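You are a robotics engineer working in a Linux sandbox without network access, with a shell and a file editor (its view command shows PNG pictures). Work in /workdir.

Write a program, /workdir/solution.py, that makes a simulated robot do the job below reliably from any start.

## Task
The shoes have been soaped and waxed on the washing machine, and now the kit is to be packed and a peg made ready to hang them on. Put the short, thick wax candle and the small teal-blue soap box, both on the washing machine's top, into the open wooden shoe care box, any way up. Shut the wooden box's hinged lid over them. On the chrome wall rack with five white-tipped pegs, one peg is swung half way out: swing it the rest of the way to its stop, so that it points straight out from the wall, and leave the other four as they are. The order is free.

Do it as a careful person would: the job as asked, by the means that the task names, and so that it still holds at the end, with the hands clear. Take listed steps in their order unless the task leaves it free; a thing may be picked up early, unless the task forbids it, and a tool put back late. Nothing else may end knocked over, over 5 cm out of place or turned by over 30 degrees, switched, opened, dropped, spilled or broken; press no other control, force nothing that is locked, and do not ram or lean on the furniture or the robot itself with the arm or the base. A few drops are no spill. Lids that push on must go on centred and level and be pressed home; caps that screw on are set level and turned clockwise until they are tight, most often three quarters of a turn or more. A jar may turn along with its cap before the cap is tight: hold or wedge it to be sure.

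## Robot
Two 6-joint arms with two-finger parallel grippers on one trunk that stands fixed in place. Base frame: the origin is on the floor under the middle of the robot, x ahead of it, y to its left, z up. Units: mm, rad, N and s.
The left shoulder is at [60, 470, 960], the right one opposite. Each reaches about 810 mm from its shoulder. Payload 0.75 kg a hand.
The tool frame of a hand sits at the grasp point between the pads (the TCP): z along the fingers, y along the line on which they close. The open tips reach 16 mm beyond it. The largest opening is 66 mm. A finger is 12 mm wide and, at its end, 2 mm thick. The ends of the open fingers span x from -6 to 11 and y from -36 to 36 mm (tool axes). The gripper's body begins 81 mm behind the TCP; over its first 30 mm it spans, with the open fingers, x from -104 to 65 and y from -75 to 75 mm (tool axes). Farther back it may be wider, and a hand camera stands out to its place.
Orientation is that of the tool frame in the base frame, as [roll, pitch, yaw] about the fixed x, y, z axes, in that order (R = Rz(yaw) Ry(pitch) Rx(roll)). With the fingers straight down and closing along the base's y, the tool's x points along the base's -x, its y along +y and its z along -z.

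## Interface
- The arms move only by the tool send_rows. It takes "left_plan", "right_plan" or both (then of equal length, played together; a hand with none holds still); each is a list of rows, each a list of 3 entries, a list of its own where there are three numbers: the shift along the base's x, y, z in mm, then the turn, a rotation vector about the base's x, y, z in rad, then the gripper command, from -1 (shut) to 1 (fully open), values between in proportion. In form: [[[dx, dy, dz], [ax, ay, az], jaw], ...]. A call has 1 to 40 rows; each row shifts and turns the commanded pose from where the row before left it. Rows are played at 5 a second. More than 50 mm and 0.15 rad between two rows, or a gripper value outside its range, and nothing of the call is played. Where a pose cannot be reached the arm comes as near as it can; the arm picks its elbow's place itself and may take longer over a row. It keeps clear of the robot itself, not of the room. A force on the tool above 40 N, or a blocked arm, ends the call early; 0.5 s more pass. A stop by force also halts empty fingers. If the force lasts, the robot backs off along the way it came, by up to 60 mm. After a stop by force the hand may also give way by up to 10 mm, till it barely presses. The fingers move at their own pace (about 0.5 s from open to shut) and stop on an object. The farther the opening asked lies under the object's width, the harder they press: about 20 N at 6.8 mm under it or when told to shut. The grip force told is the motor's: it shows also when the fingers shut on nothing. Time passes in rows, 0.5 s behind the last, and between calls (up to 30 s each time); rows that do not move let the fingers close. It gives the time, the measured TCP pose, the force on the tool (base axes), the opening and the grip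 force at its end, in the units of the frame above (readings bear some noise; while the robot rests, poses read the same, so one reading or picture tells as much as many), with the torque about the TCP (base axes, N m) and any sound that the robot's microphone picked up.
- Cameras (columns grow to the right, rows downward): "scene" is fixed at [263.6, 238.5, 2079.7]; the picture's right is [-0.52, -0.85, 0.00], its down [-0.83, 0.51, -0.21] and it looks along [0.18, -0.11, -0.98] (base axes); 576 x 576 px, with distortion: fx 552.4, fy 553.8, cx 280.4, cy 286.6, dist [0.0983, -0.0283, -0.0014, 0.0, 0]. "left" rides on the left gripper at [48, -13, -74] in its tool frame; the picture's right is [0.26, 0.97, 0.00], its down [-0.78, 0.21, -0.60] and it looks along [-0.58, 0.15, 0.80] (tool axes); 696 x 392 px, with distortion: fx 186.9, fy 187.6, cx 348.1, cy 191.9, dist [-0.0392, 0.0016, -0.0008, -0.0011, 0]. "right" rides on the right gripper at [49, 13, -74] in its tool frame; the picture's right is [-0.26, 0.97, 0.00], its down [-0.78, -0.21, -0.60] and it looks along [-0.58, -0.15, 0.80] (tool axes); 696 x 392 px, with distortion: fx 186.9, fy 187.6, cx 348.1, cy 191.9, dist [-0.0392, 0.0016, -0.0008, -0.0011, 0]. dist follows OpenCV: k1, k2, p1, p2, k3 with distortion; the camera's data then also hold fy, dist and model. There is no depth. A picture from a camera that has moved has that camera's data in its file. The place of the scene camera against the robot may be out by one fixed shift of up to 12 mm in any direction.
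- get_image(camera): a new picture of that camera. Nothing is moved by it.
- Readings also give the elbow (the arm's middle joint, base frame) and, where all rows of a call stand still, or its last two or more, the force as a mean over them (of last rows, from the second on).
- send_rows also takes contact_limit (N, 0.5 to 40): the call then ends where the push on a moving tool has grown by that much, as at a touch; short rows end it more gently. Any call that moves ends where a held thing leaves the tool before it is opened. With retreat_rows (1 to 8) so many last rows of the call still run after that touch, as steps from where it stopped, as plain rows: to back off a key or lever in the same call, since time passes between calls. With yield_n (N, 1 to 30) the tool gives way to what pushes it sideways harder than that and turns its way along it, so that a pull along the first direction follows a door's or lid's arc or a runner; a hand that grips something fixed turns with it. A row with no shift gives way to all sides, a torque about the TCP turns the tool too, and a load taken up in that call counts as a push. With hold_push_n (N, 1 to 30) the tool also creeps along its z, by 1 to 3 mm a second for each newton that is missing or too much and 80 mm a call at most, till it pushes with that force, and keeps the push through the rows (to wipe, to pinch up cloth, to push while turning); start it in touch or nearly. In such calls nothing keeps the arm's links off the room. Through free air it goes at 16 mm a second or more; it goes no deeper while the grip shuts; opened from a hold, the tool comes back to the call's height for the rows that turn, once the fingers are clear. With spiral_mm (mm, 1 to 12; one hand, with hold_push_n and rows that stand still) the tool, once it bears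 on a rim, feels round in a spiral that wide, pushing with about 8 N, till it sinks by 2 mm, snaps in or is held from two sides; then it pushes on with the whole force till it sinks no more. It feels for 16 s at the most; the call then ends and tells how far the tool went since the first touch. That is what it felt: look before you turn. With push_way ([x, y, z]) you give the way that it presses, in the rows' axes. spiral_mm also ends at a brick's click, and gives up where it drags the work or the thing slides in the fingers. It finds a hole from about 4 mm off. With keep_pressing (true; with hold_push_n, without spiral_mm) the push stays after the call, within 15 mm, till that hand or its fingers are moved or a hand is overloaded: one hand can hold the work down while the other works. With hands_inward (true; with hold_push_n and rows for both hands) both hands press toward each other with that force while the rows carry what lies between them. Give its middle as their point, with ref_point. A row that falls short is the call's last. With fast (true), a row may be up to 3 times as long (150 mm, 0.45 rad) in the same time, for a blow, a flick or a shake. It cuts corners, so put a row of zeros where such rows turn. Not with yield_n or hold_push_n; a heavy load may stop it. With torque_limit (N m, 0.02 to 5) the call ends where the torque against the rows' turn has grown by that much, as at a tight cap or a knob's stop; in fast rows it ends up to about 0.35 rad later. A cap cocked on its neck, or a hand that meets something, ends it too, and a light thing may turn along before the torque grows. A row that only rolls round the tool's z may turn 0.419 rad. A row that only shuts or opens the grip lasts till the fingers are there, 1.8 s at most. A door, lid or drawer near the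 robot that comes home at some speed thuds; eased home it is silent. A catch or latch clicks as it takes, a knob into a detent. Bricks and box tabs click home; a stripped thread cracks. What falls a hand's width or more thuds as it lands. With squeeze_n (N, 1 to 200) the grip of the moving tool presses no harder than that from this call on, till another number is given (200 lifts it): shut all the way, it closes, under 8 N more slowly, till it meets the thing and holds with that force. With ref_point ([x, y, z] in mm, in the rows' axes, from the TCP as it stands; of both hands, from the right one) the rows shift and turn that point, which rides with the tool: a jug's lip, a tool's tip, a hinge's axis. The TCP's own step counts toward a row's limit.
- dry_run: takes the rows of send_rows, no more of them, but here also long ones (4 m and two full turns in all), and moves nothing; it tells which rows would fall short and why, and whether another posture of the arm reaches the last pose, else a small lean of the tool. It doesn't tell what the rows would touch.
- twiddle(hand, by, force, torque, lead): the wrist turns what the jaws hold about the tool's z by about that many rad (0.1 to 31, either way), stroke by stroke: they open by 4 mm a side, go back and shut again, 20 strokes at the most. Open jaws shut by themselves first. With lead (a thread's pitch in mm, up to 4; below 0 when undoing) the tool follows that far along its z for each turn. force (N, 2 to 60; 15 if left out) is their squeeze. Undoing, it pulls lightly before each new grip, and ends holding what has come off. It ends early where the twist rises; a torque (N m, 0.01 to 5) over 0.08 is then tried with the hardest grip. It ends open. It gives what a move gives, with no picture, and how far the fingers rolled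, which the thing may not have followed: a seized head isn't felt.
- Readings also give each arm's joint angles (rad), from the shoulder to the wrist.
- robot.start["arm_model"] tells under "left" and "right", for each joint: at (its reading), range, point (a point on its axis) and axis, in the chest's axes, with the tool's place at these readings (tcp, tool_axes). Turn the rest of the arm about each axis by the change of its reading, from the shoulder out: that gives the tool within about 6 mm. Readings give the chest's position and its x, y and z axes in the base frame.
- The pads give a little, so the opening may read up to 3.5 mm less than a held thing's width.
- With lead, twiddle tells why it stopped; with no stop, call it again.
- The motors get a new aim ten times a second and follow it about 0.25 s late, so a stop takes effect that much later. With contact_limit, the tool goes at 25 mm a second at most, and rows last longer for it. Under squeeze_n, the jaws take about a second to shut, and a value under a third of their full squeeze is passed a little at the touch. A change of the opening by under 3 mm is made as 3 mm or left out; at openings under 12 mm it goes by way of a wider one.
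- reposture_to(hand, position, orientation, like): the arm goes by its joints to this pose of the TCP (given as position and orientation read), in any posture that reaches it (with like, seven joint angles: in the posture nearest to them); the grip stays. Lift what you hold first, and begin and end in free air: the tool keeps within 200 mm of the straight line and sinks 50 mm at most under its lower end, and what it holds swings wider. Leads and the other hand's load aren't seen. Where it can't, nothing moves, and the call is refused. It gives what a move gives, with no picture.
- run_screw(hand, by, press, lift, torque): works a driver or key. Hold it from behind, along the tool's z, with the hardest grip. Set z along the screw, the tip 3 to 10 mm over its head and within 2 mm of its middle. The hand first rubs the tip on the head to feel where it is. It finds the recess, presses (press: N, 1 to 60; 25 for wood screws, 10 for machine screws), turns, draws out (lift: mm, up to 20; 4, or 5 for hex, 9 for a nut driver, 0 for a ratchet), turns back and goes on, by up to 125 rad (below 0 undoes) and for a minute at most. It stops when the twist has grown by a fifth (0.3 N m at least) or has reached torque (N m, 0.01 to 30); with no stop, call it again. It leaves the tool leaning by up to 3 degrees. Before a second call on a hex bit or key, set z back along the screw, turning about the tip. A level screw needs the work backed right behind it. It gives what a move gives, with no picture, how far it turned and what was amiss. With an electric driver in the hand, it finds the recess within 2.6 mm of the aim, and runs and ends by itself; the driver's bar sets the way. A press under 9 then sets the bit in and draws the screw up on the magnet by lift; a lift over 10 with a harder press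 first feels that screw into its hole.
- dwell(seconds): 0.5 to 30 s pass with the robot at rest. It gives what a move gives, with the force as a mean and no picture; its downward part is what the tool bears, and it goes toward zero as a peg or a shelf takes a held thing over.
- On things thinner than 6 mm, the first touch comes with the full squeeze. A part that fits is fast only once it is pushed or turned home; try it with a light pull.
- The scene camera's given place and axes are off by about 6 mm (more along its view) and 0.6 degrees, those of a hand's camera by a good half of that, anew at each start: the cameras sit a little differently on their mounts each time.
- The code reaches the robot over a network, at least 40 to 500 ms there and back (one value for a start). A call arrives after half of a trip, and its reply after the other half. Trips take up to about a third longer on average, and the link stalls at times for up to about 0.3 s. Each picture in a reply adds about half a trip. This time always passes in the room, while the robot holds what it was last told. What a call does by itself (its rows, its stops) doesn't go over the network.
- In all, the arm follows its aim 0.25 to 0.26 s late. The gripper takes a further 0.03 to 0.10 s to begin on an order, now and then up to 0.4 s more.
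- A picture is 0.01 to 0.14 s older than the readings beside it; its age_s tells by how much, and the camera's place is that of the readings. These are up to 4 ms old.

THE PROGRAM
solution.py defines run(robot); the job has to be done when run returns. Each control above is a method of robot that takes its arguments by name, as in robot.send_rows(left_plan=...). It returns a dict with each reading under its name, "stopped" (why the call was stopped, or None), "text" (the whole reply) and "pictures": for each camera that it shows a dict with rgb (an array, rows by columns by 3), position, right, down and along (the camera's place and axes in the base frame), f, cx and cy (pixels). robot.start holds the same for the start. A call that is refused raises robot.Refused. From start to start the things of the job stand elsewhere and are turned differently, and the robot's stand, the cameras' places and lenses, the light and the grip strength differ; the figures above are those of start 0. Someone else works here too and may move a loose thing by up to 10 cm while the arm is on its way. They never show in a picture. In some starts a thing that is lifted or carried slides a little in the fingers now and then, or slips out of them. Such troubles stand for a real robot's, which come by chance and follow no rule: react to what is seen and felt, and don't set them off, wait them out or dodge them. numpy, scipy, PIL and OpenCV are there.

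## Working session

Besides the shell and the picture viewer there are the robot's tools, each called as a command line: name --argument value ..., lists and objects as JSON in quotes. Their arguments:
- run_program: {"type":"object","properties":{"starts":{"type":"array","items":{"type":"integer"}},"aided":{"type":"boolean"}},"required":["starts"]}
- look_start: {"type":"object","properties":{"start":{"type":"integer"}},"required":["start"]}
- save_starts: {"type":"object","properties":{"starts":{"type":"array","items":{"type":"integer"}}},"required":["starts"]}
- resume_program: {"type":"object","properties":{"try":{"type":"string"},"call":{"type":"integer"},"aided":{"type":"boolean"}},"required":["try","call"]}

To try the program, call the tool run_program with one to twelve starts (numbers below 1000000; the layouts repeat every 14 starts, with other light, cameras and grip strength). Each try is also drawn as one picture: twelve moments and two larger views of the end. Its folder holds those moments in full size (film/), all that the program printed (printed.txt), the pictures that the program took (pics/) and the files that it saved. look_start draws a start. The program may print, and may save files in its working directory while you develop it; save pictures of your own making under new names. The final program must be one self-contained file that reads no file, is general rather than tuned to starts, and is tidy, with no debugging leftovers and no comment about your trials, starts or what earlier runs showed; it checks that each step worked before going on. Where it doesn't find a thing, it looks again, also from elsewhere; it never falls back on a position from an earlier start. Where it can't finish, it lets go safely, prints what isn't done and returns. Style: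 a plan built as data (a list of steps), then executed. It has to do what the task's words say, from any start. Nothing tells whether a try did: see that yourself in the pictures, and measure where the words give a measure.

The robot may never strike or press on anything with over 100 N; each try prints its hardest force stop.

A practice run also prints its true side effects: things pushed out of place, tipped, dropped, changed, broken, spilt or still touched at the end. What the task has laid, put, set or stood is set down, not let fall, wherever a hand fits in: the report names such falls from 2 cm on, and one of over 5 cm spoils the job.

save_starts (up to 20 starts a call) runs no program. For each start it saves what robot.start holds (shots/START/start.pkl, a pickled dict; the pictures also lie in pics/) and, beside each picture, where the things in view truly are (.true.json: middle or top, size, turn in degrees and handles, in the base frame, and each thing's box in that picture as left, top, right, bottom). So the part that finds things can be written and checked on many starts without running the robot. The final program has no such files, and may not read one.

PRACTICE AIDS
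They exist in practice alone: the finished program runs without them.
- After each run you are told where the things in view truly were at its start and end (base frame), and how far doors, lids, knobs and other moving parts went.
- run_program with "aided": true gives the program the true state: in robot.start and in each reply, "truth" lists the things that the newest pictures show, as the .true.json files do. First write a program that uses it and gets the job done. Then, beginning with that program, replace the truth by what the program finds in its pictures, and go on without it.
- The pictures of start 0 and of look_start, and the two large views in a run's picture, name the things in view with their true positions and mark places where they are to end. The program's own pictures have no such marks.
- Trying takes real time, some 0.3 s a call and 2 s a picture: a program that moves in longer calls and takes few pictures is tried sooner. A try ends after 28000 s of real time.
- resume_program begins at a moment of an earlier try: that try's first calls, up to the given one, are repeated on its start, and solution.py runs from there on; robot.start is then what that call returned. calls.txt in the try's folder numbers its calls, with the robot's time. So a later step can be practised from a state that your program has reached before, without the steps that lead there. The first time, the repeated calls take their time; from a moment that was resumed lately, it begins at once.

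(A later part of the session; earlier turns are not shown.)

```bash
cd /workdir/dev; cat p1_geometry.py p2_vision.py
```

```text
"""Pack the soap box and the candle, shut the wooden box and swing the peg out.

The things are known by their shapes and colours. Their outlines are fitted to every
picture, which tells both where they are and where the hand truly is. Grasps, places
and routes are then searched for against that model. Units are mm and rad.
"""
import copy
import itertools
from collections import namedtuple

import cv2
import numpy as np
from scipy import ndimage
from scipy.spatial import ConvexHull
from scipy.spatial.transform import Rotation

DEG = np.pi / 180
UP = np.array([0.0, 0.0, 1.0])
FINGERS_DOWN = np.diag([-1.0, 1.0, -1.0])


class Trouble(Exception):
    """A step did not work out."""


def require(condition, otherwise):
    if not condition:
        raise Trouble(otherwise)


# ---------------------------------------------------------------- geometry

def turn(vector):
    return cv2.Rodrigues(np.asarray(vector, float))[0]


def rx(angle):
    return turn([angle, 0, 0])


def ry(angle):
    return turn([0, angle, 0])


def rz(angle):
    return turn([0, 0, angle])


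def bearing(vector):
    return np.arctan2(vector[1], vector[0])


def length(vector):
    return np.linalg.norm(vector, axis=-1)


def ramp(value, low, high):
    return np.clip((value - low) / (high - low), 0, 1)


class Pose(namedtuple("Pose", "p R")):
    """A place and an orientation."""

    def carry(self, points):
        return np.asarray(points, float) @ self.R.T + self.p

    def local(self, points):
        return (points - self.p) @ self.R

    def times(self, other):
        return Pose(self.carry(other.p), self.R @ other.R)

    def inverse(self):
        return Pose(-self.p @ self.R, self.R.T)

    def shifted(self, shift):
        return Pose(self.p + shift, self.R)

    def backed(self, distance):
        return self.shifted(-distance * self.R[:, 2])

    def moved(self, change):
        """The pose after a shift and a turn about its own place, six numbers in all."""
        return Pose(self.p + change[:3], turn(change[3:]) @ self.R)

    def to(self, other):
        """The shift and turn that lead to the other pose."""
        return np.r_[other.p - self.p, Rotation.from_matrix(other.R @ self.R.T).as_rotvec()]

    def line(self, other, count):
        return [self.moved(self.to(other) * t) for t in np.linspace(0, 1, count + 1)[1:]]


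class Shape:
    """A convex solid, with points along its edges and throughout its volume."""

    def __init__(self, corners, spacing=8.0):
        self.corners = np.array(corners, float)
        self.low, self.high = self.corners.min(0), self.corners.max(0)
        self.middle, self.radius = (self.low + self.high) / 2, length(self.high - self.low) / 2
        hull = ConvexHull(self.corners)
        self.planes = np.unique(hull.equations.round(5), axis=0)
        normals, samples = hull.equations[:, :3], []
        for face, neighbours in enumerate(hull.neighbors):
            for k, other in enumerate(neighbours):
                if other > face and normals[face] @ normals[other] < 0.9999:
                    a, b = self.corners[np.delete(hull.simplices[face], k)]
                    count = max(1, round(length(b - a) / spacing))
                    samples += [(a + t * (b - a), (b - a) / length(b - a), normals[face], normals[other])
                                for t in (np.arange(count) + 0.5) / count]
        self.edge, self.tangent, self.normal_a, self.normal_b = np.array(samples).transpose(1, 0, 2)
        grid = np.array(list(itertools.product(*(
            np.linspace(a, b, int((b - a) / max(spacing, 16)) + 2) for a, b in zip(self.low, self.high)))))
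        inside = (grid @ self.planes[:, :3].T + self.planes[:, 3]).max(1) < 0.1
        self.cloud = np.vstack([self.corners, self.edge, grid[inside]])

    def hit(self, origin, rays):
        """How far each ray goes before it enters the solid."""
        facing = rays @ self.planes[:, :3].T
        reach = -(self.planes[:, :3] @ origin + self.planes[:, 3]) / np.where(facing == 0, 1e-9, facing)
        enter = np.where(facing < 0, reach, -np.inf).max(1)
        leave = np.where(facing >= 0, reach, np.inf).min(1)
        return np.where((enter < leave) & (leave > 0), np.maximum(enter, 0), np.inf)

    def distance(self, points):
        """The signed distance of each point from the solid's bounding block."""
        beyond = np.maximum(self.low - points, points - self.high)
        return length(np.maximum(beyond, 0)) + np.minimum(beyond.max(1), 0)


def block(xs, ys, zs, spacing=8.0):
    return Shape(list(itertools.product(xs, ys, zs)), spacing)


def cylinder(radius, zs, spacing=6.0):
    return Shape([(radius * np.cos(a), radius * np.sin(a), z)
                  for a in np.arange(24) * 15 * DEG for z in zs], spacing)


def finger(side, grow=0.0):
    """The wedge of one finger in the tool frame, with the gripper shut."""
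    levels = [(16 + grow, -0.5, 9.5, 0, 2), (-45, -21, 27, 3, 27), (-81, -28, 27, 4, 28)]
    return Shape([(x, side * y, z) for z, x0, x1, y0, y1 in levels
                  for x in (x0 - grow, x1 + grow) for y in (y0 - grow, y1 + grow)])


Body = namedtuple("Body", "name shape pose")


def clearance(movers, obstacles, enough):
    """The least distance between two groups of bodies, if it is under what is enough."""
    middles = np.array([m.pose.carry(m.shape.middle) for m in movers])
    radii = np.array([m.shape.radius for m in movers])
    for _, shape, pose in obstacles:
        for mover, bound in zip(movers, shape.distance(pose.local(middles)) - radii):
            if bound < enough:
                enough = min(enough, shape.distance(pose.local(mover.pose.carry(mover.shape.cloud))).min())
    return enough


def best_of(options, merit, most, needed):
    """Of (cost, option) pairs, the option with the greatest merit less cost. Merit must exceed what is needed."""
    best, best_net = None, -np.inf
    for cost, option in sorted(options, key=lambda pair: pair[0]):
        floor = max(best_net + cost, needed)
        if floor >= most:
            break
        value = merit(option, floor)
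        if value > floor:
            best, best_net = option, value - cost
    return best


def least(values, floor=-np.inf):
    """The least of the values; it stops at the first that is no more than the floor."""
    lowest = np.inf
    for value in values:
        lowest = min(lowest, value)
        if lowest <= floor:
            break
    return lowest


# The wooden box: origin under its middle, x along its length, hinge on the +y side.
BOX_INSIDE = np.array([120.0, 65.0])
BOX_FLOOR, BOX_RIM = 6.0, 120.0
BOX_WALLS = [block((-128.6, 128.6), (65, 74.2), (0, BOX_RIM)),
             block((-128.6, 128.6), (-74.2, -65), (0, BOX_RIM)),
             block((120, 128.6), (-74.2, 74.2), (0, BOX_RIM)),
             block((-128.6, -120), (-74.2, 74.2), (0, BOX_RIM))]
BOX_BOTTOM = block((-126, 126), (-72, 72), (1, BOX_FLOOR), 300)
HINGE = np.array([0.0, 77.0, BOX_RIM])
LID_WIDTH, LID_THICKNESS, LID_OPEN = 152.0, 8.0, 100 * DEG
LID = block((-130, 130), (-LID_WIDTH, -1), (0.5, LID_THICKNESS - 0.5))
CLASP = block((-25, 25), (-LID_WIDTH - 14, -LID_WIDTH), (-14, 10))
WORKTOP_HEIGHT, LOW_CLUTTER = 850.0, 45.0
GROUND = block((-2000, 2000), (-2000, 2000), (-500, 0), 5000)

# The loose things: their shape about their middle, and the ways in which they can rest.
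SHAPES = {"soap": block((-44.2, 44.2), (-19.2, 19.2), (-30.2, 30.2), 5), "candle": cylinder(21.0, (-24.8, 24.8))}
RESTS = {"soap": [np.eye(3), rx(90 * DEG), ry(90 * DEG)], "candle": [np.eye(3), ry(90 * DEG)]}
HEADINGS = {"soap": [180, 360, 180], "candle": [1, 180]}  # the degrees after which each rest looks the same again
PRINTED = {"soap": np.array([0.0, 1.0, 0.0])}  # the two faces across this axis bear print, not the thing's colour
# The blue bands of that print, as they lie on top of a soap box that lies flat.
BANDS = [block((-44.2, 44.2), ys, (19.0, 19.5), 5) for ys in ((-21.0, -1.3), (22.7, 30.2))]

# The peg: origin in its white tip, x along it towards its pivot.
PEG_LENGTH, PEG_RADIUS, TIP_RADIUS = 350.0, 5.7, 8.0
PEG_STOP = 5 * DEG  # the rack's stop lies a little beyond square to the wall
PEG = block((-9, PEG_LENGTH), (-8, 8), (-8, 8), 50)
TIP = np.array([(x, radius * np.cos(a), radius * np.sin(a)) for a in np.arange(36) * 10 * DEG
                for x, radius in ((-6.5, 6), (-4.5, TIP_RADIUS), (4.5, TIP_RADIUS), (6.5, 6))])

# The hand in the tool frame, and the links of the arm, each with z along it.
FULL_OPENING = 66.0
FINGERTIP, PAD = np.array([4.5, 0.0, 16.0]), np.array([4.0, 0.0, 0.0])
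FINGERS = {side: finger(side) for side in (-1, 1)}
FINGER_SHADES = {side: finger(side, 3.0) for side in (-1, 1)}
FINGER_OUTLINE = np.array([[-21.8, 5.6, -50], [-0.3, 0.2, 16], [9.5, 0.6, 16], [17.0, 15.9, -20]])
PALM = [block((-32, 32), (-75, 75), (-113, -81), 12), block((-106, -32), (-27, 27), (-150, -81), 12),
        block((-30, 30), (-38, 38), (-220, -113), 12)]
HAND_CAMERA = block((32, 65), (-26, 26), (-108, -74), 12)
FOREARM = [block((-20, 20), (-24, 24), (-40, 200), 12), block((-23, 23), (-39, 39), (200, 320), 12)]
UPPER_ARM = block((-45, 45), (-45, 45), (0, 340), 50)


# ---------------------------------------------------------------- pictures

class View:
    """One picture, with its lens and with maps of how well each pixel fits each colour."""

    def __init__(self, camera, picture):
        self.camera = camera
        u, _, v = np.linalg.svd(np.array([picture["right"], picture["down"], picture["along"]], float).T)
        self.given = Pose(np.array(picture["position"], float), u @ v)
        self.focus = np.array([picture["f"], picture.get("fy", picture["f"])], float)
        self.centre = np.array([picture["cx"], picture["cy"]], float)
        self.dist = np.array(picture.get("dist", np.zeros(5)), float)
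        self.rgb = cv2.GaussianBlur(np.asarray(picture["rgb"], np.float32), (0, 0), 0.8) + 6
        red, green, blue = np.log(self.rgb).transpose(2, 0, 1)
        warm, leafy, light = red - blue, green - (red + blue) / 2, self.rgb.mean(2)
        plain = abs(warm) < max(0.35, np.percentile(abs(warm), 20))
        pale = plain & (light >= np.percentile(light[plain], 65))
        warm, leafy = warm - np.median(warm[pale]), leafy - np.median(leafy[pale])
        self.light, self.warm = light / np.median(light[pale]), warm
        self.maps = {
            "box": ramp(warm, 0.25, 0.6) * ramp(leafy, 0.3, 0.2),
            "soap": ramp(-warm, 0.12, 0.5) * ramp(leafy, -0.1, -0.03) * ramp(leafy, 0.25, 0.17),
            "candle": (np.clip(warm, -0.05, 0.25) * 3.5 + 0.5) * np.minimum(self.light, 1.7) * ramp(warm, 0.55, 0.4),
            "peg": np.minimum(self.light, 2.0) * ramp(warm, 0.55, 0.4) * ramp(warm, -0.25, -0.05),
            "hand": ramp(self.light, 0.55, 0.25) * ramp(abs(warm), 0.45, 0.25)}

    def project(self, eye, points):
        seen = eye.local(np.atleast_2d(points))
        x, y = seen[:, :2].T / np.maximum(seen[:, 2], 1e-3)
        r2 = x * x + y * y
        k1, k2, p1, p2, k3 = self.dist
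        radial = 1 + r2 * (k1 + r2 * (k2 + r2 * k3))
        pixels = np.c_[x * radial + 2 * p1 * x * y + p2 * (r2 + 2 * x * x),
                       y * radial + 2 * p2 * x * y + p1 * (r2 + 2 * y * y)] * self.focus + self.centre
        pixels[(r2 > 1.6 * np.sum((self.centre / self.focus) ** 2)) | (seen[:, 2] < 5)] = -1000
        return pixels

    def rays(self, eye, pixels):
        lens = np.array([[self.focus[0], 0, self.centre[0]], [0, self.focus[1], self.centre[1]], [0, 0, 1]])
        flat = cv2.undistortPointsIter(np.array(pixels, float).reshape(-1, 1, 2), lens, self.dist,
                                       None, None, (cv2.TERM_CRITERIA_COUNT, 20, 0))[:, 0]
        rays = np.c_[flat, np.ones(len(flat))] @ eye.R.T
        return rays / length(rays)[:, None]

    def shows(self, pixels):
        return np.all((pixels > 4) & (pixels < np.array(self.light.shape[::-1]) - 5), axis=-1)

    @staticmethod
    def read(image, pixels):
        return ndimage.map_coordinates(image, [pixels[..., 1], pixels[..., 0]], order=1, mode="nearest")

    def outward(self, eye, points, tangents, away):
        """Where edge points fall in the picture, and the way across each edge on the given side."""
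        pixels = self.project(eye, points)
        along = self.project(eye, points + 0.5 * tangents) - pixels
        across = np.c_[along[:, 1], -along[:, 0]] / (length(along)[:, None] + 1e-9)
        side = np.sum((self.project(eye, points + 0.5 * away) - pixels) * across, axis=1)
        return pixels, across * np.sign(side)[:, None]

    def edges(self, name, pixels, across, reach):
        """On each line across an outline: where the named colour ends, and whether it does."""
        steps = np.arange(-reach - 4, reach + 4.1, 0.5)
        lines = pixels[:, None] + across[:, None] * steps[:, None]
        fall = -2 * ndimage.gaussian_filter1d(self.read(self.maps[name], lines), 2, order=1, axis=1)
        fall *= (abs(steps) <= reach) * (1 - 0.4 * (steps / reach) ** 2)
        best, rows = fall.argmax(1), np.arange(len(lines))
        colours = np.stack([self.read(self.rgb[..., c], lines) for c in range(3)], axis=-1)
        change = colours[rows, np.maximum(best - 6, 0)] - colours[rows, best + 6]
        slope = -ndimage.gaussian_filter1d(np.sum(colours * change[:, None], axis=2), 1.5, order=1, axis=1)
        weight = np.maximum(slope, 0) ** 3 * (abs(steps - steps[best, None]) <= 2.5) + 1e-9 * (fall > 0)
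        offset = weight @ steps / (weight.sum(1) + 1e-12)
        return pixels + across * offset[:, None], fall[rows, best] > 0.04

    def cap_scores(self, rims, across):
        """For each of many outlines: how well it runs along edges and encloses a smooth patch of creamy white."""
        nx, ny = across.T
        normal = tangential = 0
        for channel in np.log(self.rgb).transpose(2, 0, 1):
            dy, dx = (self.read(slope, rims) for slope in np.gradient(channel))
            normal, tangential = normal + (dx * nx + dy * ny) ** 2, tangential + (dx * ny - dy * nx) ** 2
        edge = np.maximum(np.sqrt(normal) - 1.5 * np.sqrt(tangential), 0)
        middles = rims.mean(1, keepdims=True)
        inner = middles + np.hstack([0.6 * (rims - middles)[:, ::2], 0.3 * (rims - middles)[:, ::4]])
        rough, warm, light = (self.read(image, inner).mean(1) for image in (
            np.hypot(*np.gradient(np.log(self.light))), self.warm, self.light))
        cream = -0.04 if self.camera == "scene" else 0.03  # from above, the lit top looks plain white
        return (np.mean(edge / (edge + 0.03), axis=1) * ramp(rough * length(rims - middles).mean(1), 1.8, 0.6)
                * ramp(warm - cream, -0.2, 0) * ramp(warm, 0.5, 0.3) * ramp(light, 0.35, 0.7))

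    @staticmethod
    def spots(image, radius, count, sides=slice(6, 11)):
        """The round patches of about this radius that stand out most from the brighter of their twelve sides."""
        smooth = cv2.GaussianBlur(image.astype(np.float32), (0, 0), max(0.3 * radius, 0.5))
        ring = np.sort([ndimage.shift(smooth, (1.5 * radius + 1.5) * np.array([np.sin(a), np.cos(a)]),
                                      order=0, mode="nearest") for a in np.arange(12) * 30 * DEG], axis=0)
        contrast = cv2.GaussianBlur(smooth - ring[sides].mean(0), (0, 0), max(0.3 * radius, 0.5))
        v, u = np.nonzero((contrast == ndimage.maximum_filter(contrast, int(2 * radius) + 1)) & (contrast > 0.04))
        return np.c_[u, v][np.argsort(-contrast[v, u])[:count]].astype(float)

    def tips(self):
        """The small white spots that could be tips of pegs."""
        return np.vstack([self.spots(self.maps["peg"], radius, 14, slice(9, 11)) for radius in (2.8, 4.2)])

    def rod_contrast(self, eye, tip, heading, shades):
        """How clearly the picture has edges along both sides of a peg with this tip and heading."""
        way = rz(heading)[:, 0]
        points = tip + np.linspace(20, 0.7 * PEG_LENGTH, 48)[:, None] * way
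        points = points[self.shows(self.project(eye, points)) & unshaded(eye.p, points, shades)]
        if len(points) < 12:
            return 0.0
        side = np.cross(way, points - eye.p)
        side *= PEG_RADIUS / length(side)[:, None]
        pixels = self.project(eye, points)
        half = self.project(eye, points + side) - pixels
        profiles = self.read(self.light, pixels[:, None] + half[:, None] * np.linspace(-1.5, 1.5, 17)[:, None])
        slopes = abs(ndimage.uniform_filter1d(np.diff(np.log(profiles), axis=1), 9, axis=0))
        weaker = np.minimum(slopes[:, :7].sum(1), slopes[:, -7:].sum(1))
        return float(np.mean(np.sqrt(np.minimum(weaker, 0.5))) ** 2)


def depths(origin, rays, bodies):
    """For each body and ray: how far the ray goes before it meets the body."""
    return np.array([b.shape.hit(b.pose.local(origin), rays @ b.pose.R) for b in bodies]
                    + [np.full(len(rays), 1e6)])


def unshaded(origin, points, bodies):
    distance = length(points - origin)
    return depths(origin, (points - origin) / distance[:, None], bodies).min(0) > distance - 2


def robust_fit(residuals, start, mean, spread, scale):
    """A few Gauss-Newton steps on pixel residuals under a Gaussian prior; gives the state and its covariance."""
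    state, steps = start.copy(), 0.01 * np.sqrt(np.diag(spread))
    misfit = residuals(state)
    slopes = np.array([(residuals(state + step * unit) - misfit) / step
                       for step, unit in zip(steps, np.eye(len(state)))]).T
    prior = np.linalg.inv(spread)
    for _ in range(4):
        now = misfit + slopes @ (state - start)
        weight = 1 / (1 + (now / scale) ** 2) / (2 * scale) ** 2
        information = slopes.T @ (slopes * weight[:, None]) + prior
        state -= np.linalg.solve(information, slopes.T @ (weight * now) + prior @ (state - mean))
    return state, np.linalg.inv(information)


def camera_mount(view, tool, opening):
    """Where a hand camera sits in the tool frame, found from the outline of the fingers in its picture."""
    given, change = tool.inverse().times(view.given), np.zeros(6)
    points, tangents, away = [], [], []
    for side in (-1, 1):
        corners = (FINGER_OUTLINE + [0, opening / 2, 0]) * [1, side, 1]
        for a, b, count in zip(corners, corners[1:], (22, 3, 14)):
            points += list(np.linspace(a, b, count + 2)[1:-1])
            tangents += [(b - a) / length(b - a)] * count
            away += [((a + b) / 2 - corners.mean(0)) / 20] * count
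    points, spread = np.array(points), np.diag(np.repeat([3.5, 0.3 * DEG], 3) ** 2)
    for reach in (16, 12, 8, 5, 3, 3):
        pixels, across = view.outward(given.moved(change), points, np.array(tangents), np.array(away))
        found, good = view.edges("hand", pixels, across, reach)

        def residuals(x):
            return np.sum((view.project(given.moved(x), points) - found) * across, axis=1)[good]

        change, _ = robust_fit(residuals, change, np.zeros(6), spread, max(reach / 4, 0.7))
    return given.moved(change) if np.sum(abs(residuals(change)) < 1) > len(points) / 2 else given
```

```bash
cd /workdir/dev; cat p3_world.py
```

```text
# ---------------------------------------------------------------- what is where

# What is estimated, with the doubt about each number before it is seen.
# Cameras and hands: the shift and turn from where they are read to where they are.
# Box: x, y, heading. Soap and candle: x, y, heading, height over the top. Peg: tip and heading.
DOUBTS = {"scene": [9] * 3 + [0.6 * DEG] * 3, "left": [4] * 3 + [3 * DEG] * 3, "right": [4] * 3 + [3 * DEG] * 3,
          "top": [15], "box": [60, 60, 20 * DEG], "lid": [4 * DEG],
          "soap": [50, 50, 25 * DEG, 2], "candle": [50, 50, 25 * DEG, 2], "peg": [50, 50, 50, 1 * DEG]}
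# How far each may be expected to wander from one picture to the next.
DRIFTS = {"scene": [1] * 3 + [0.03 * DEG] * 3, "box": [3, 3, 1 * DEG], "lid": [0.5 * DEG],
          "soap": [6, 6, 6 * DEG, 0.5], "candle": [6, 6, 6 * DEG, 0.5]}
SLOTS = dict(zip(DOUBTS, np.split(np.arange(sum(map(len, DOUBTS.values()))),
                                  np.cumsum([len(doubt) for doubt in DOUBTS.values()]))))
GOOD_FIT = {"box": 0.6, "soap": 0.5, "candle": 0.55}
CLEAR_ROD, CLEAR_OUTLINE = 0.11, 0.4
NEAR_SIGHT, OTHER_SIDE = 350.0, 12 * DEG

# A picture with what the robot knew as it was taken: the camera in the tool frame, the tool as read,
# and a function that gives the bodies of the robot that may hide things.
Shot = namedtuple("Shot", "view mount tool shades")


class World:
    """A Kalman filter over the places of the things and the errors of the cameras and hands."""

    def __init__(self):
        self.state = np.zeros(sum(map(len, DOUBTS.values())))
        self.state[SLOTS["top"]], self.state[SLOTS["lid"]] = WORKTOP_HEIGHT, LID_OPEN
        self.spread = np.diag(np.concatenate(list(DOUBTS.values())) ** 2)
        self.known, self.sure, self.rests, self.first_sights = set(), set(), {}, {}

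    def __getitem__(self, name):
        values = self.state[SLOTS[name]]
        return values if len(values) > 1 else values[0]

    def clone(self):
        return copy.deepcopy(self)

    def adopt(self, other):
        self.__dict__.update(other.__dict__)

    def forget(self, name):
        self.known.discard(name)
        self.sure.discard(name)
        self.first_sights.pop(name, None)

    def plant(self, name, values, rest=None):
        """Start the estimate of one thing afresh."""
        self.forget(name)
        slot = SLOTS[name]
        self.state[slot] = values
        self.spread[slot, :] = self.spread[:, slot] = 0
        self.spread[slot, slot] = np.square(DOUBTS[name])
        self.known.add(name)
        self.rests[name] = rest

    def loosen(self, name, doubts):
        self.spread[SLOTS[name], SLOTS[name]] += np.square(doubts)

    def follow_arm(self, side, joint_change):
        """The error of a hand's reading changes with the posture: forget part of it."""
        slot = SLOTS[side]
        kept = np.exp(-np.repeat([0.08 + 0.5 * joint_change, 0.01 + 0.1 * joint_change + 0.2 * joint_change ** 2], 3))
        self.state[slot] *= kept
        self.spread[slot, :] *= kept[:, None]
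        self.spread[:, slot] *= kept
        self.loosen(side, DOUBTS[side] * np.sqrt(1 - kept ** 2))

    def pose(self, name):
        if name == "box":
            x, y, heading = self["box"]
            return Pose(np.array([x, y, self["top"]]), rz(heading))
        if name == "lid":
            return self.lid_at(self["lid"])
        if name == "peg":
            return Pose(self["peg"][:3], rz(self["peg"][3]))
        x, y, heading, lift = self[name]
        heading *= not self.is_round(name)
        half_height = abs(self.rests[name][2]) @ SHAPES[name].high
        return Pose(np.array([x, y, self["top"] + lift + half_height]), rz(heading) @ self.rests[name])

    def is_round(self, name):
        return name == "candle" and self.rests[name][2, 2] > 0.5

    def lid_at(self, angle):
        return self.pose("box").times(Pose(HINGE, rx(-angle)))

    def peg_at(self, swung):
        pivot = Pose(np.array([PEG_LENGTH, 0, 0]), np.eye(3))
        return self.pose("peg").times(Pose(pivot.p, rz(swung))).times(pivot.inverse())

    def bodies(self, name):
        if name not in self.known:
            return []
        if name == "box":
            pose = self.pose("box")
            return [Body(name, s, pose) for s in BOX_WALLS + [BOX_BOTTOM]] + [Body(name, LID, self.pose("lid"))]
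        pose = self.pose(name)
        bands = BANDS if name == "soap" and pose.R[2, 1] > 0.5 else []
        return ([Body(name, PEG if name == "peg" else SHAPES[name], pose)]
                + [Body(name, band, Pose(pose.p, rz(self[name][2]))) for band in bands])

    def all_bodies(self, but=None):
        return [body for name in ("box", "soap", "candle", "peg") if name != but for body in self.bodies(name)]

    def ground(self, height=0.0):
        return Body("top", GROUND, Pose(UP * (self["top"] + height), np.eye(3)))

    def over_box(self, point):
        return bool(np.all(abs(self.pose("box").local(point)[:2]) < BOX_INSIDE))

    def true_pose(self, side, read):
        return read.moved(self[side])

    def read_pose(self, side, true):
        return true.moved(-self[side])

    def eye(self, shot):
        if shot.mount is None:
            return shot.view.given.moved(self["scene"])
        return self.true_pose(shot.view.camera, shot.tool).times(shot.mount)

    def outline(self, shot, name):
        """The points of a thing's outline that the picture should show: body, point, pixel and way outward."""
        view, eye, own = shot.view, self.eye(shot), self.bodies(name)
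        others = self.all_bodies(but=name) + shot.shades(self)
        parts = []
        for k, (_, shape, pose) in enumerate(own):
            sight = pose.local(eye.p) - shape.edge
            shows_a, shows_b = ((np.sum(sight * normal, 1) > 0) & (abs(normal @ PRINTED.get(name, np.zeros(3))) < 0.5)
                                for normal in (shape.normal_a, shape.normal_b))
            rim = shows_a != shows_b
            near, far = np.where(shows_a[:, None], [shape.normal_a, shape.normal_b], [shape.normal_b, shape.normal_a])
            away = (far - near * np.sum(near * far, 1)[:, None])[rim]
            points = pose.carry(shape.edge[rim])
            pixels, across = view.outward(eye, points, shape.tangent[rim] @ pose.R.T, away @ pose.R.T)
            parts.append((np.full(len(points), k), shape.edge[rim], pixels, across, length(points - eye.p)))
        body, point, pixel, across, distance = map(np.concatenate, zip(*parts))
        keep = view.shows(pixel)
        if keep.any():
            outside, inside = (view.rays(eye, (pixel + step * across)[keep]) for step in (2.5, -1.0))
            hidden = np.minimum(depths(eye.p, outside, others), depths(eye.p, inside, others)).min(0)
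            free = (depths(eye.p, outside, own).min(0) >= 1e6) | (name in PRINTED)
            keep[keep] = (hidden > distance[keep] - 3) & free
        return body[keep], point[keep], pixel[keep], across[keep]

    def update(self, names, residuals, prior, scale):
        """Fit the named parts of the state to the residuals; the rest follows by its correlation."""
        free = np.concatenate([SLOTS[name] for name in names])
        mean, spread = prior

        def at(values):
            self.state[free] = values
            return residuals()

        before = spread[np.ix_(free, free)]
        values, after = robust_fit(at, self.state[free], mean[free], before, scale)
        gain = np.linalg.solve(before, spread[free]).T
        self.state = mean + gain @ (values - mean[free])
        self.spread = spread - gain @ (before - after) @ gain.T

    def fit(self, shot, name, reaches):
        """Draw a thing's outline onto the picture's edges. Gives the share of it that then matches."""
        prior, view = (self.state.copy(), self.spread.copy()), shot.view
        for reach in reaches:
            body, point, pixel, across = self.outline(shot, name)
            if len(body) < 10:
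                return 0.0
            found, good = view.edges(name, pixel, across, reach)

            def residuals():
                poses = [b.pose for b in self.bodies(name)]
                points = (np.einsum("nij,nj->ni", np.array([p.R for p in poses])[body], point)
                          + np.array([p.p for p in poses])[body])
                return np.sum((view.project(self.eye(shot), points) - found) * across, axis=1)[good]

            self.update([view.camera, "top", name] + ["lid"] * (name == "box"), residuals, prior, max(reach / 4, 0.8))
        slack = 1.0 + 1.2 * view.focus[0] / length(self.pose(name).p - self.eye(shot).p)
        return float(np.sum(ramp(abs(residuals()), 1.5 * slack, 0.5 * slack)) / (len(body) + 3))

    def seeds(self, shot, name):
        """Places near the height of the top where the picture has the thing's colour."""
        view, eye = shot.view, self.eye(shot)
        level = self["top"] + (BOX_RIM if name == "box" else 40)
        if name == "candle":
            step, corner = 3.0, self.pose("box").p[:2] - 400
            grid = np.mgrid[0:800:step, 0:800:step].T + corner
            pixels = view.project(eye, np.c_[grid.reshape(-1, 2), np.full(grid.size // 2, level)]).reshape(grid.shape)
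            plan = view.read(view.maps[name] * (view.warm > 0.02), pixels) * view.shows(pixels)
            places = view.spots(plan, 22 / step, 5) * step + corner
            return [np.r_[place, level] for place in places]
        mask = ndimage.binary_opening(view.maps[name] > 0.6, iterations=2 if name == "box" else 1)
        labels, _ = ndimage.label(ndimage.binary_closing(mask, iterations=3))
        areas, seeds = np.bincount(labels.ravel())[1:], []
        for label in np.argsort(-areas)[:4] + 1:
            ray = view.rays(eye, ndimage.center_of_mass(labels == label)[::-1])[0]
            distance = (level - eye.p[2]) / min(ray[2], -1e-3)
            place, area = eye.p + distance * ray, areas[label - 1] * (distance / view.focus[0]) ** 2
            if area > (12000 if name == "box" else 300) and length(place[:2]) < 1100:
                seeds.append(place)
        return seeds

    def search(self, shot, name):
        """Look for a thing all over the picture. Gives the best fit's score and the world that goes with it."""
        trials = []
        for seed in self.seeds(shot, name):
            if name == "box":
                starts = [(np.r_[seed[:2], a * DEG], None, 1.0) for a in range(0, 360, 20)]
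            else:
                lift = BOX_FLOOR if self.over_box(seed) else 0
                starts = [(np.r_[seed[:2], a * DEG, lift], rest, 0.92 if k else 1.0)
                          for k, rest in enumerate(RESTS[name]) for a in range(0, HEADINGS[name][k], 45)]
            wide = round(24 * shot.view.focus[0] / length(seed - self.eye(shot).p))
            reaches = (30, 20, 12, 6) if name == "box" else (wide, wide) * (wide > 16) + (14, 8, 5)
            for values, rest, liking in starts:
                trial = self.clone()
                trial.plant(name, values, rest)
                score = trial.fit(shot, name, reaches)
                trials.append((score * liking, liking, trial.state[SLOTS[name]], rest))
        best = (0.0, self)
        for _, liking, values, rest in sorted(trials, key=lambda t: -t[0])[:4]:
            trial = self.clone()
            if name != "box":
                values[3] = BOX_FLOOR if self.over_box(np.r_[values[:2], 0]) else 0
            trial.plant(name, values, rest)
            score = trial.fit(shot, name, (12, 8, 5, 3, 3) if name == "box" else (6, 4, 3, 3)) * liking
            if score > best[0] and trial.plausible(shot, name) and trial.share_shown(shot, name) > 0.5:
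                best = (score, trial)
        return best

    def plausible(self, shot, name):
        """Whether a fitted thing has its colour inside its outline and stands where a thing can stand."""
        _, _, pixel, across = self.outline(shot, name)
        if len(pixel) < 14:
            return False
        view, inside = shot.view, pixel - 3.5 * across
        if name == "box":
            return np.mean(view.read(view.maps[name], inside)) > 0.5
        pose = self.pose(name)
        walls = min(b.shape.distance(b.pose.local(pose.p[None]))[0] for b in self.bodies("box"))
        if name == "soap":
            return walls > 8 and np.mean(view.read(view.maps[name], inside)) > 0.45
        warm, light = (np.median(view.read(image, inside)) for image in (view.warm, view.light))
        return walls > 8 and warm > 0.06 and light > 0.5

    def share_shown(self, shot, name):
        """How much of a thing would be in the picture and not behind something else."""
        if name not in self.known:
            return 0.0
        eye, points = self.eye(shot), np.vstack([b.pose.carry(b.shape.edge[::3]) for b in self.bodies(name)])
        return np.mean(shot.view.shows(shot.view.project(eye, points))
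                       & unshaded(eye.p, points, self.all_bodies(but=name) + shot.shades(self)))

    def observe(self, shot, names, sought=None):
        """Take in a picture. Gives the names of the things that it showed for sure."""
        for name, drift in DRIFTS.items():
            self.loosen(name, drift)
        seen = set()
        for name in names:
            if name != "box" and "box" not in self.known:
                break
            share, score, best = self.share_shown(shot, name), 0.0, self
            if share > (0.1 if name == "box" else 0.35):
                best = self.clone()
                wide = (24, 16, 10) if name == "box" else (14, 9)
                score = best.fit(shot, name, wide + (6, 4, 3, 3)) * best.plausible(shot, name)
            if score < GOOD_FIT[name] + 0.1 and (share > 0.6 or name == sought or name not in self.known):
                other_score, other = self.search(shot, name)
                if other_score > max(score, GOOD_FIT[name]) + 0.08:
                    score, best = other_score, other
            if score > GOOD_FIT[name]:
                self.adopt(best)
                self.vouch(shot, name)
                seen.add(name)
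        return seen & self.sure

    def vouch(self, shot, name):
        """A thing that a picture shows is sure if it is near, or if it was seen there from another side before."""
        sight = self.pose(name).p - self.eye(shot).p
        first = self.first_sights.setdefault(name, sight / length(sight))
        if length(sight) < NEAR_SIGHT or first @ sight < np.cos(OTHER_SIDE) * length(sight):
            self.sure.add(name)

    def find_lid(self, shot):
        """Fit the lid anew after it was moved. Tells whether the picture shows how it stands."""
        trials = []
        for angle in np.arange(0, 111, 10) * DEG:
            trial = self.clone()
            trial.plant("lid", angle)
            trials.append((trial.fit(shot, "box", (12, 8, 5, 3, 3)), trial))
        score, best = max(trials, key=lambda pair: pair[0])
        if score > GOOD_FIT["box"]:
            self.adopt(best)
        return score > GOOD_FIT["box"]

    def peg_heading(self, shot, tip, headings):
        """The heading in which the picture has a rod running most clearly from the tip, and how clearly."""
        eye, shades = self.eye(shot), shot.shades(self)
        contrasts = [shot.view.rod_contrast(eye, tip, heading, shades) for heading in headings]
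        best = ndimage.gaussian_filter1d(contrasts, 1.0).argmax()
        return headings[best], contrasts[best]

    def match_tip(self, shot, peg, reach):
        """Slide the outline of the peg's tip about a pose. Gives the best score and the place where it has it."""
        view, eye, cap = shot.view, self.eye(shot), peg.carry(TIP)
        if not view.shows(view.project(eye, cap)).all() or not unshaded(eye.p, peg.p[None], shot.shades(self))[0]:
            return 0.0, peg.p
        across = np.array([rz(a)[:2, 0] for a in np.arange(32) * np.pi / 16])
        rim, sight = cap[(view.project(eye, cap) @ across.T).argmax(0)], peg.p - eye.p
        sideways = np.linalg.svd(sight[None])[2][1:]
        offsets = np.mgrid[-reach:reach + 0.1:1.2, -reach:reach + 0.1:1.2].reshape(2, -1).T @ sideways
        shifts = np.vstack([(sight + offsets) * depth - sight for depth in (0.9, 1.0, 1.1)])
        rims = view.project(eye, (rim + shifts[:, None]).reshape(-1, 3)).reshape(len(shifts), -1, 2)
        scores = view.cap_scores(rims, across) * np.tile(1 - (length(offsets) / 90) ** 2, 3)
        return scores.max(), peg.p + offsets[scores.argmax() % len(offsets)]

    def find_peg(self, shots):
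        """Look for a white tip that the first picture and two more agree on, on a rod that stands off the wall."""
        bundles = [(shot, self.eye(shot).p, shot.view.rays(self.eye(shot), pixels))
                   for shot in shots for pixels in [shot.view.tips()] if len(pixels)]
        tips = []
        for (_, a, rays_a), (_, b, rays_b) in itertools.combinations(bundles, 2):
            for ray_a, ray_b in itertools.product(rays_a, rays_b):
                far_a, far_b = np.linalg.lstsq(np.c_[ray_a, -ray_b], b - a, rcond=None)[0]
                one, other = a + far_a * ray_a, b + far_b * ray_b
                if (min(far_a, far_b) > 80 and ray_a @ ray_b < 0.9 and length(one - other) < 22
                        and 150 < one[2] - self["top"] < 600 and 300 < one[0] < 800
                        and all(length(one - tip) > 12 for tip in tips)):
                    tips.append((one + other) / 2)
        pegs = []
        for tip in tips:
            matches = []
            for shot, origin, rays in bundles:
                spots = origin + rays * (rays @ (tip - origin))[:, None]
                spot = spots[length(spots - tip).argmin()]
                score, spot = self.match_tip(shot, Pose(spot, np.eye(3)), 6) if length(spot - tip) < 20 else (0, spot)
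                if score > CLEAR_OUTLINE:
                    matches.append((shot, score, spot))
            if len(matches) >= 3 and matches[0][0] is shots[0]:
                heading, contrast = self.peg_heading(shots[0], matches[0][2], np.arange(-96, 97) * DEG)
                if contrast > CLEAR_ROD and abs(heading) < 70 * DEG:
                    support = sum(score - 0.01 * length(spot - tip) for _, score, spot in matches)
                    sightings = [(shot, shot.view.project(self.eye(shot), spot)[0]) for shot, _, spot in matches]
                    pegs.append((support, np.r_[tip, heading], sightings))
        if pegs:
            _, values, sightings = max(pegs, key=lambda peg: peg[0])
            self.plant("peg", values)
            for shot, pixel in sightings:
                self.fit_tip(shot, pixel)
        return bool(pegs)

    def fit_tip(self, shot, pixel):
        """Take in where a picture has the peg's tip. Gives the place on that line of sight nearest to the estimate."""
        def nearest():
            eye = self.eye(shot)
            ray = shot.view.rays(eye, pixel)[0]
            return eye.p + ray * (ray @ (self["peg"][:3] - eye.p))

        def residuals():
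            return shot.view.project(self.eye(shot), self["peg"][:3])[0] - pixel

        prior = (self.state.copy(), self.spread.copy())
        self.state[SLOTS["peg"][:3]] = nearest()
        self.update([shot.view.camera, "peg"], residuals, prior, 1.0)
        return nearest()

    def follow_peg(self, shot, doubts):
        """Look for the peg's white tip near where it should be. Gives its place as this picture has it, or None."""
        score, tip = self.match_tip(shot, self.pose("peg"), 48)
        if score < CLEAR_OUTLINE:
            return None
        self.loosen("peg", [*doubts, 0])
        return self.fit_tip(shot, shot.view.project(self.eye(shot), tip)[0])

    def swing_peg(self, angle):
        self.state[SLOTS["peg"]] = np.r_[self.peg_at(angle).p, self["peg"][3] + angle]

    def measure_peg(self, shot):
        """Look for the peg along its arc, and measure its heading. Tells whether the picture showed it."""
        for angle in np.array([0, -12, 12, -24, 24, -36, 36]) * DEG:
            trial = self.clone()
            trial.swing_peg(angle)
            tip = trial.follow_peg(shot, (20, 20, 1))
            if tip is not None:
                heading, contrast = trial.peg_heading(shot, tip, trial["peg"][3] + np.arange(-14, 14.1, 0.5) * DEG)
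                if contrast > CLEAR_ROD:
                    trial.state[SLOTS["peg"][3]] = heading
                    self.adopt(trial)
                    return True
        return False
```

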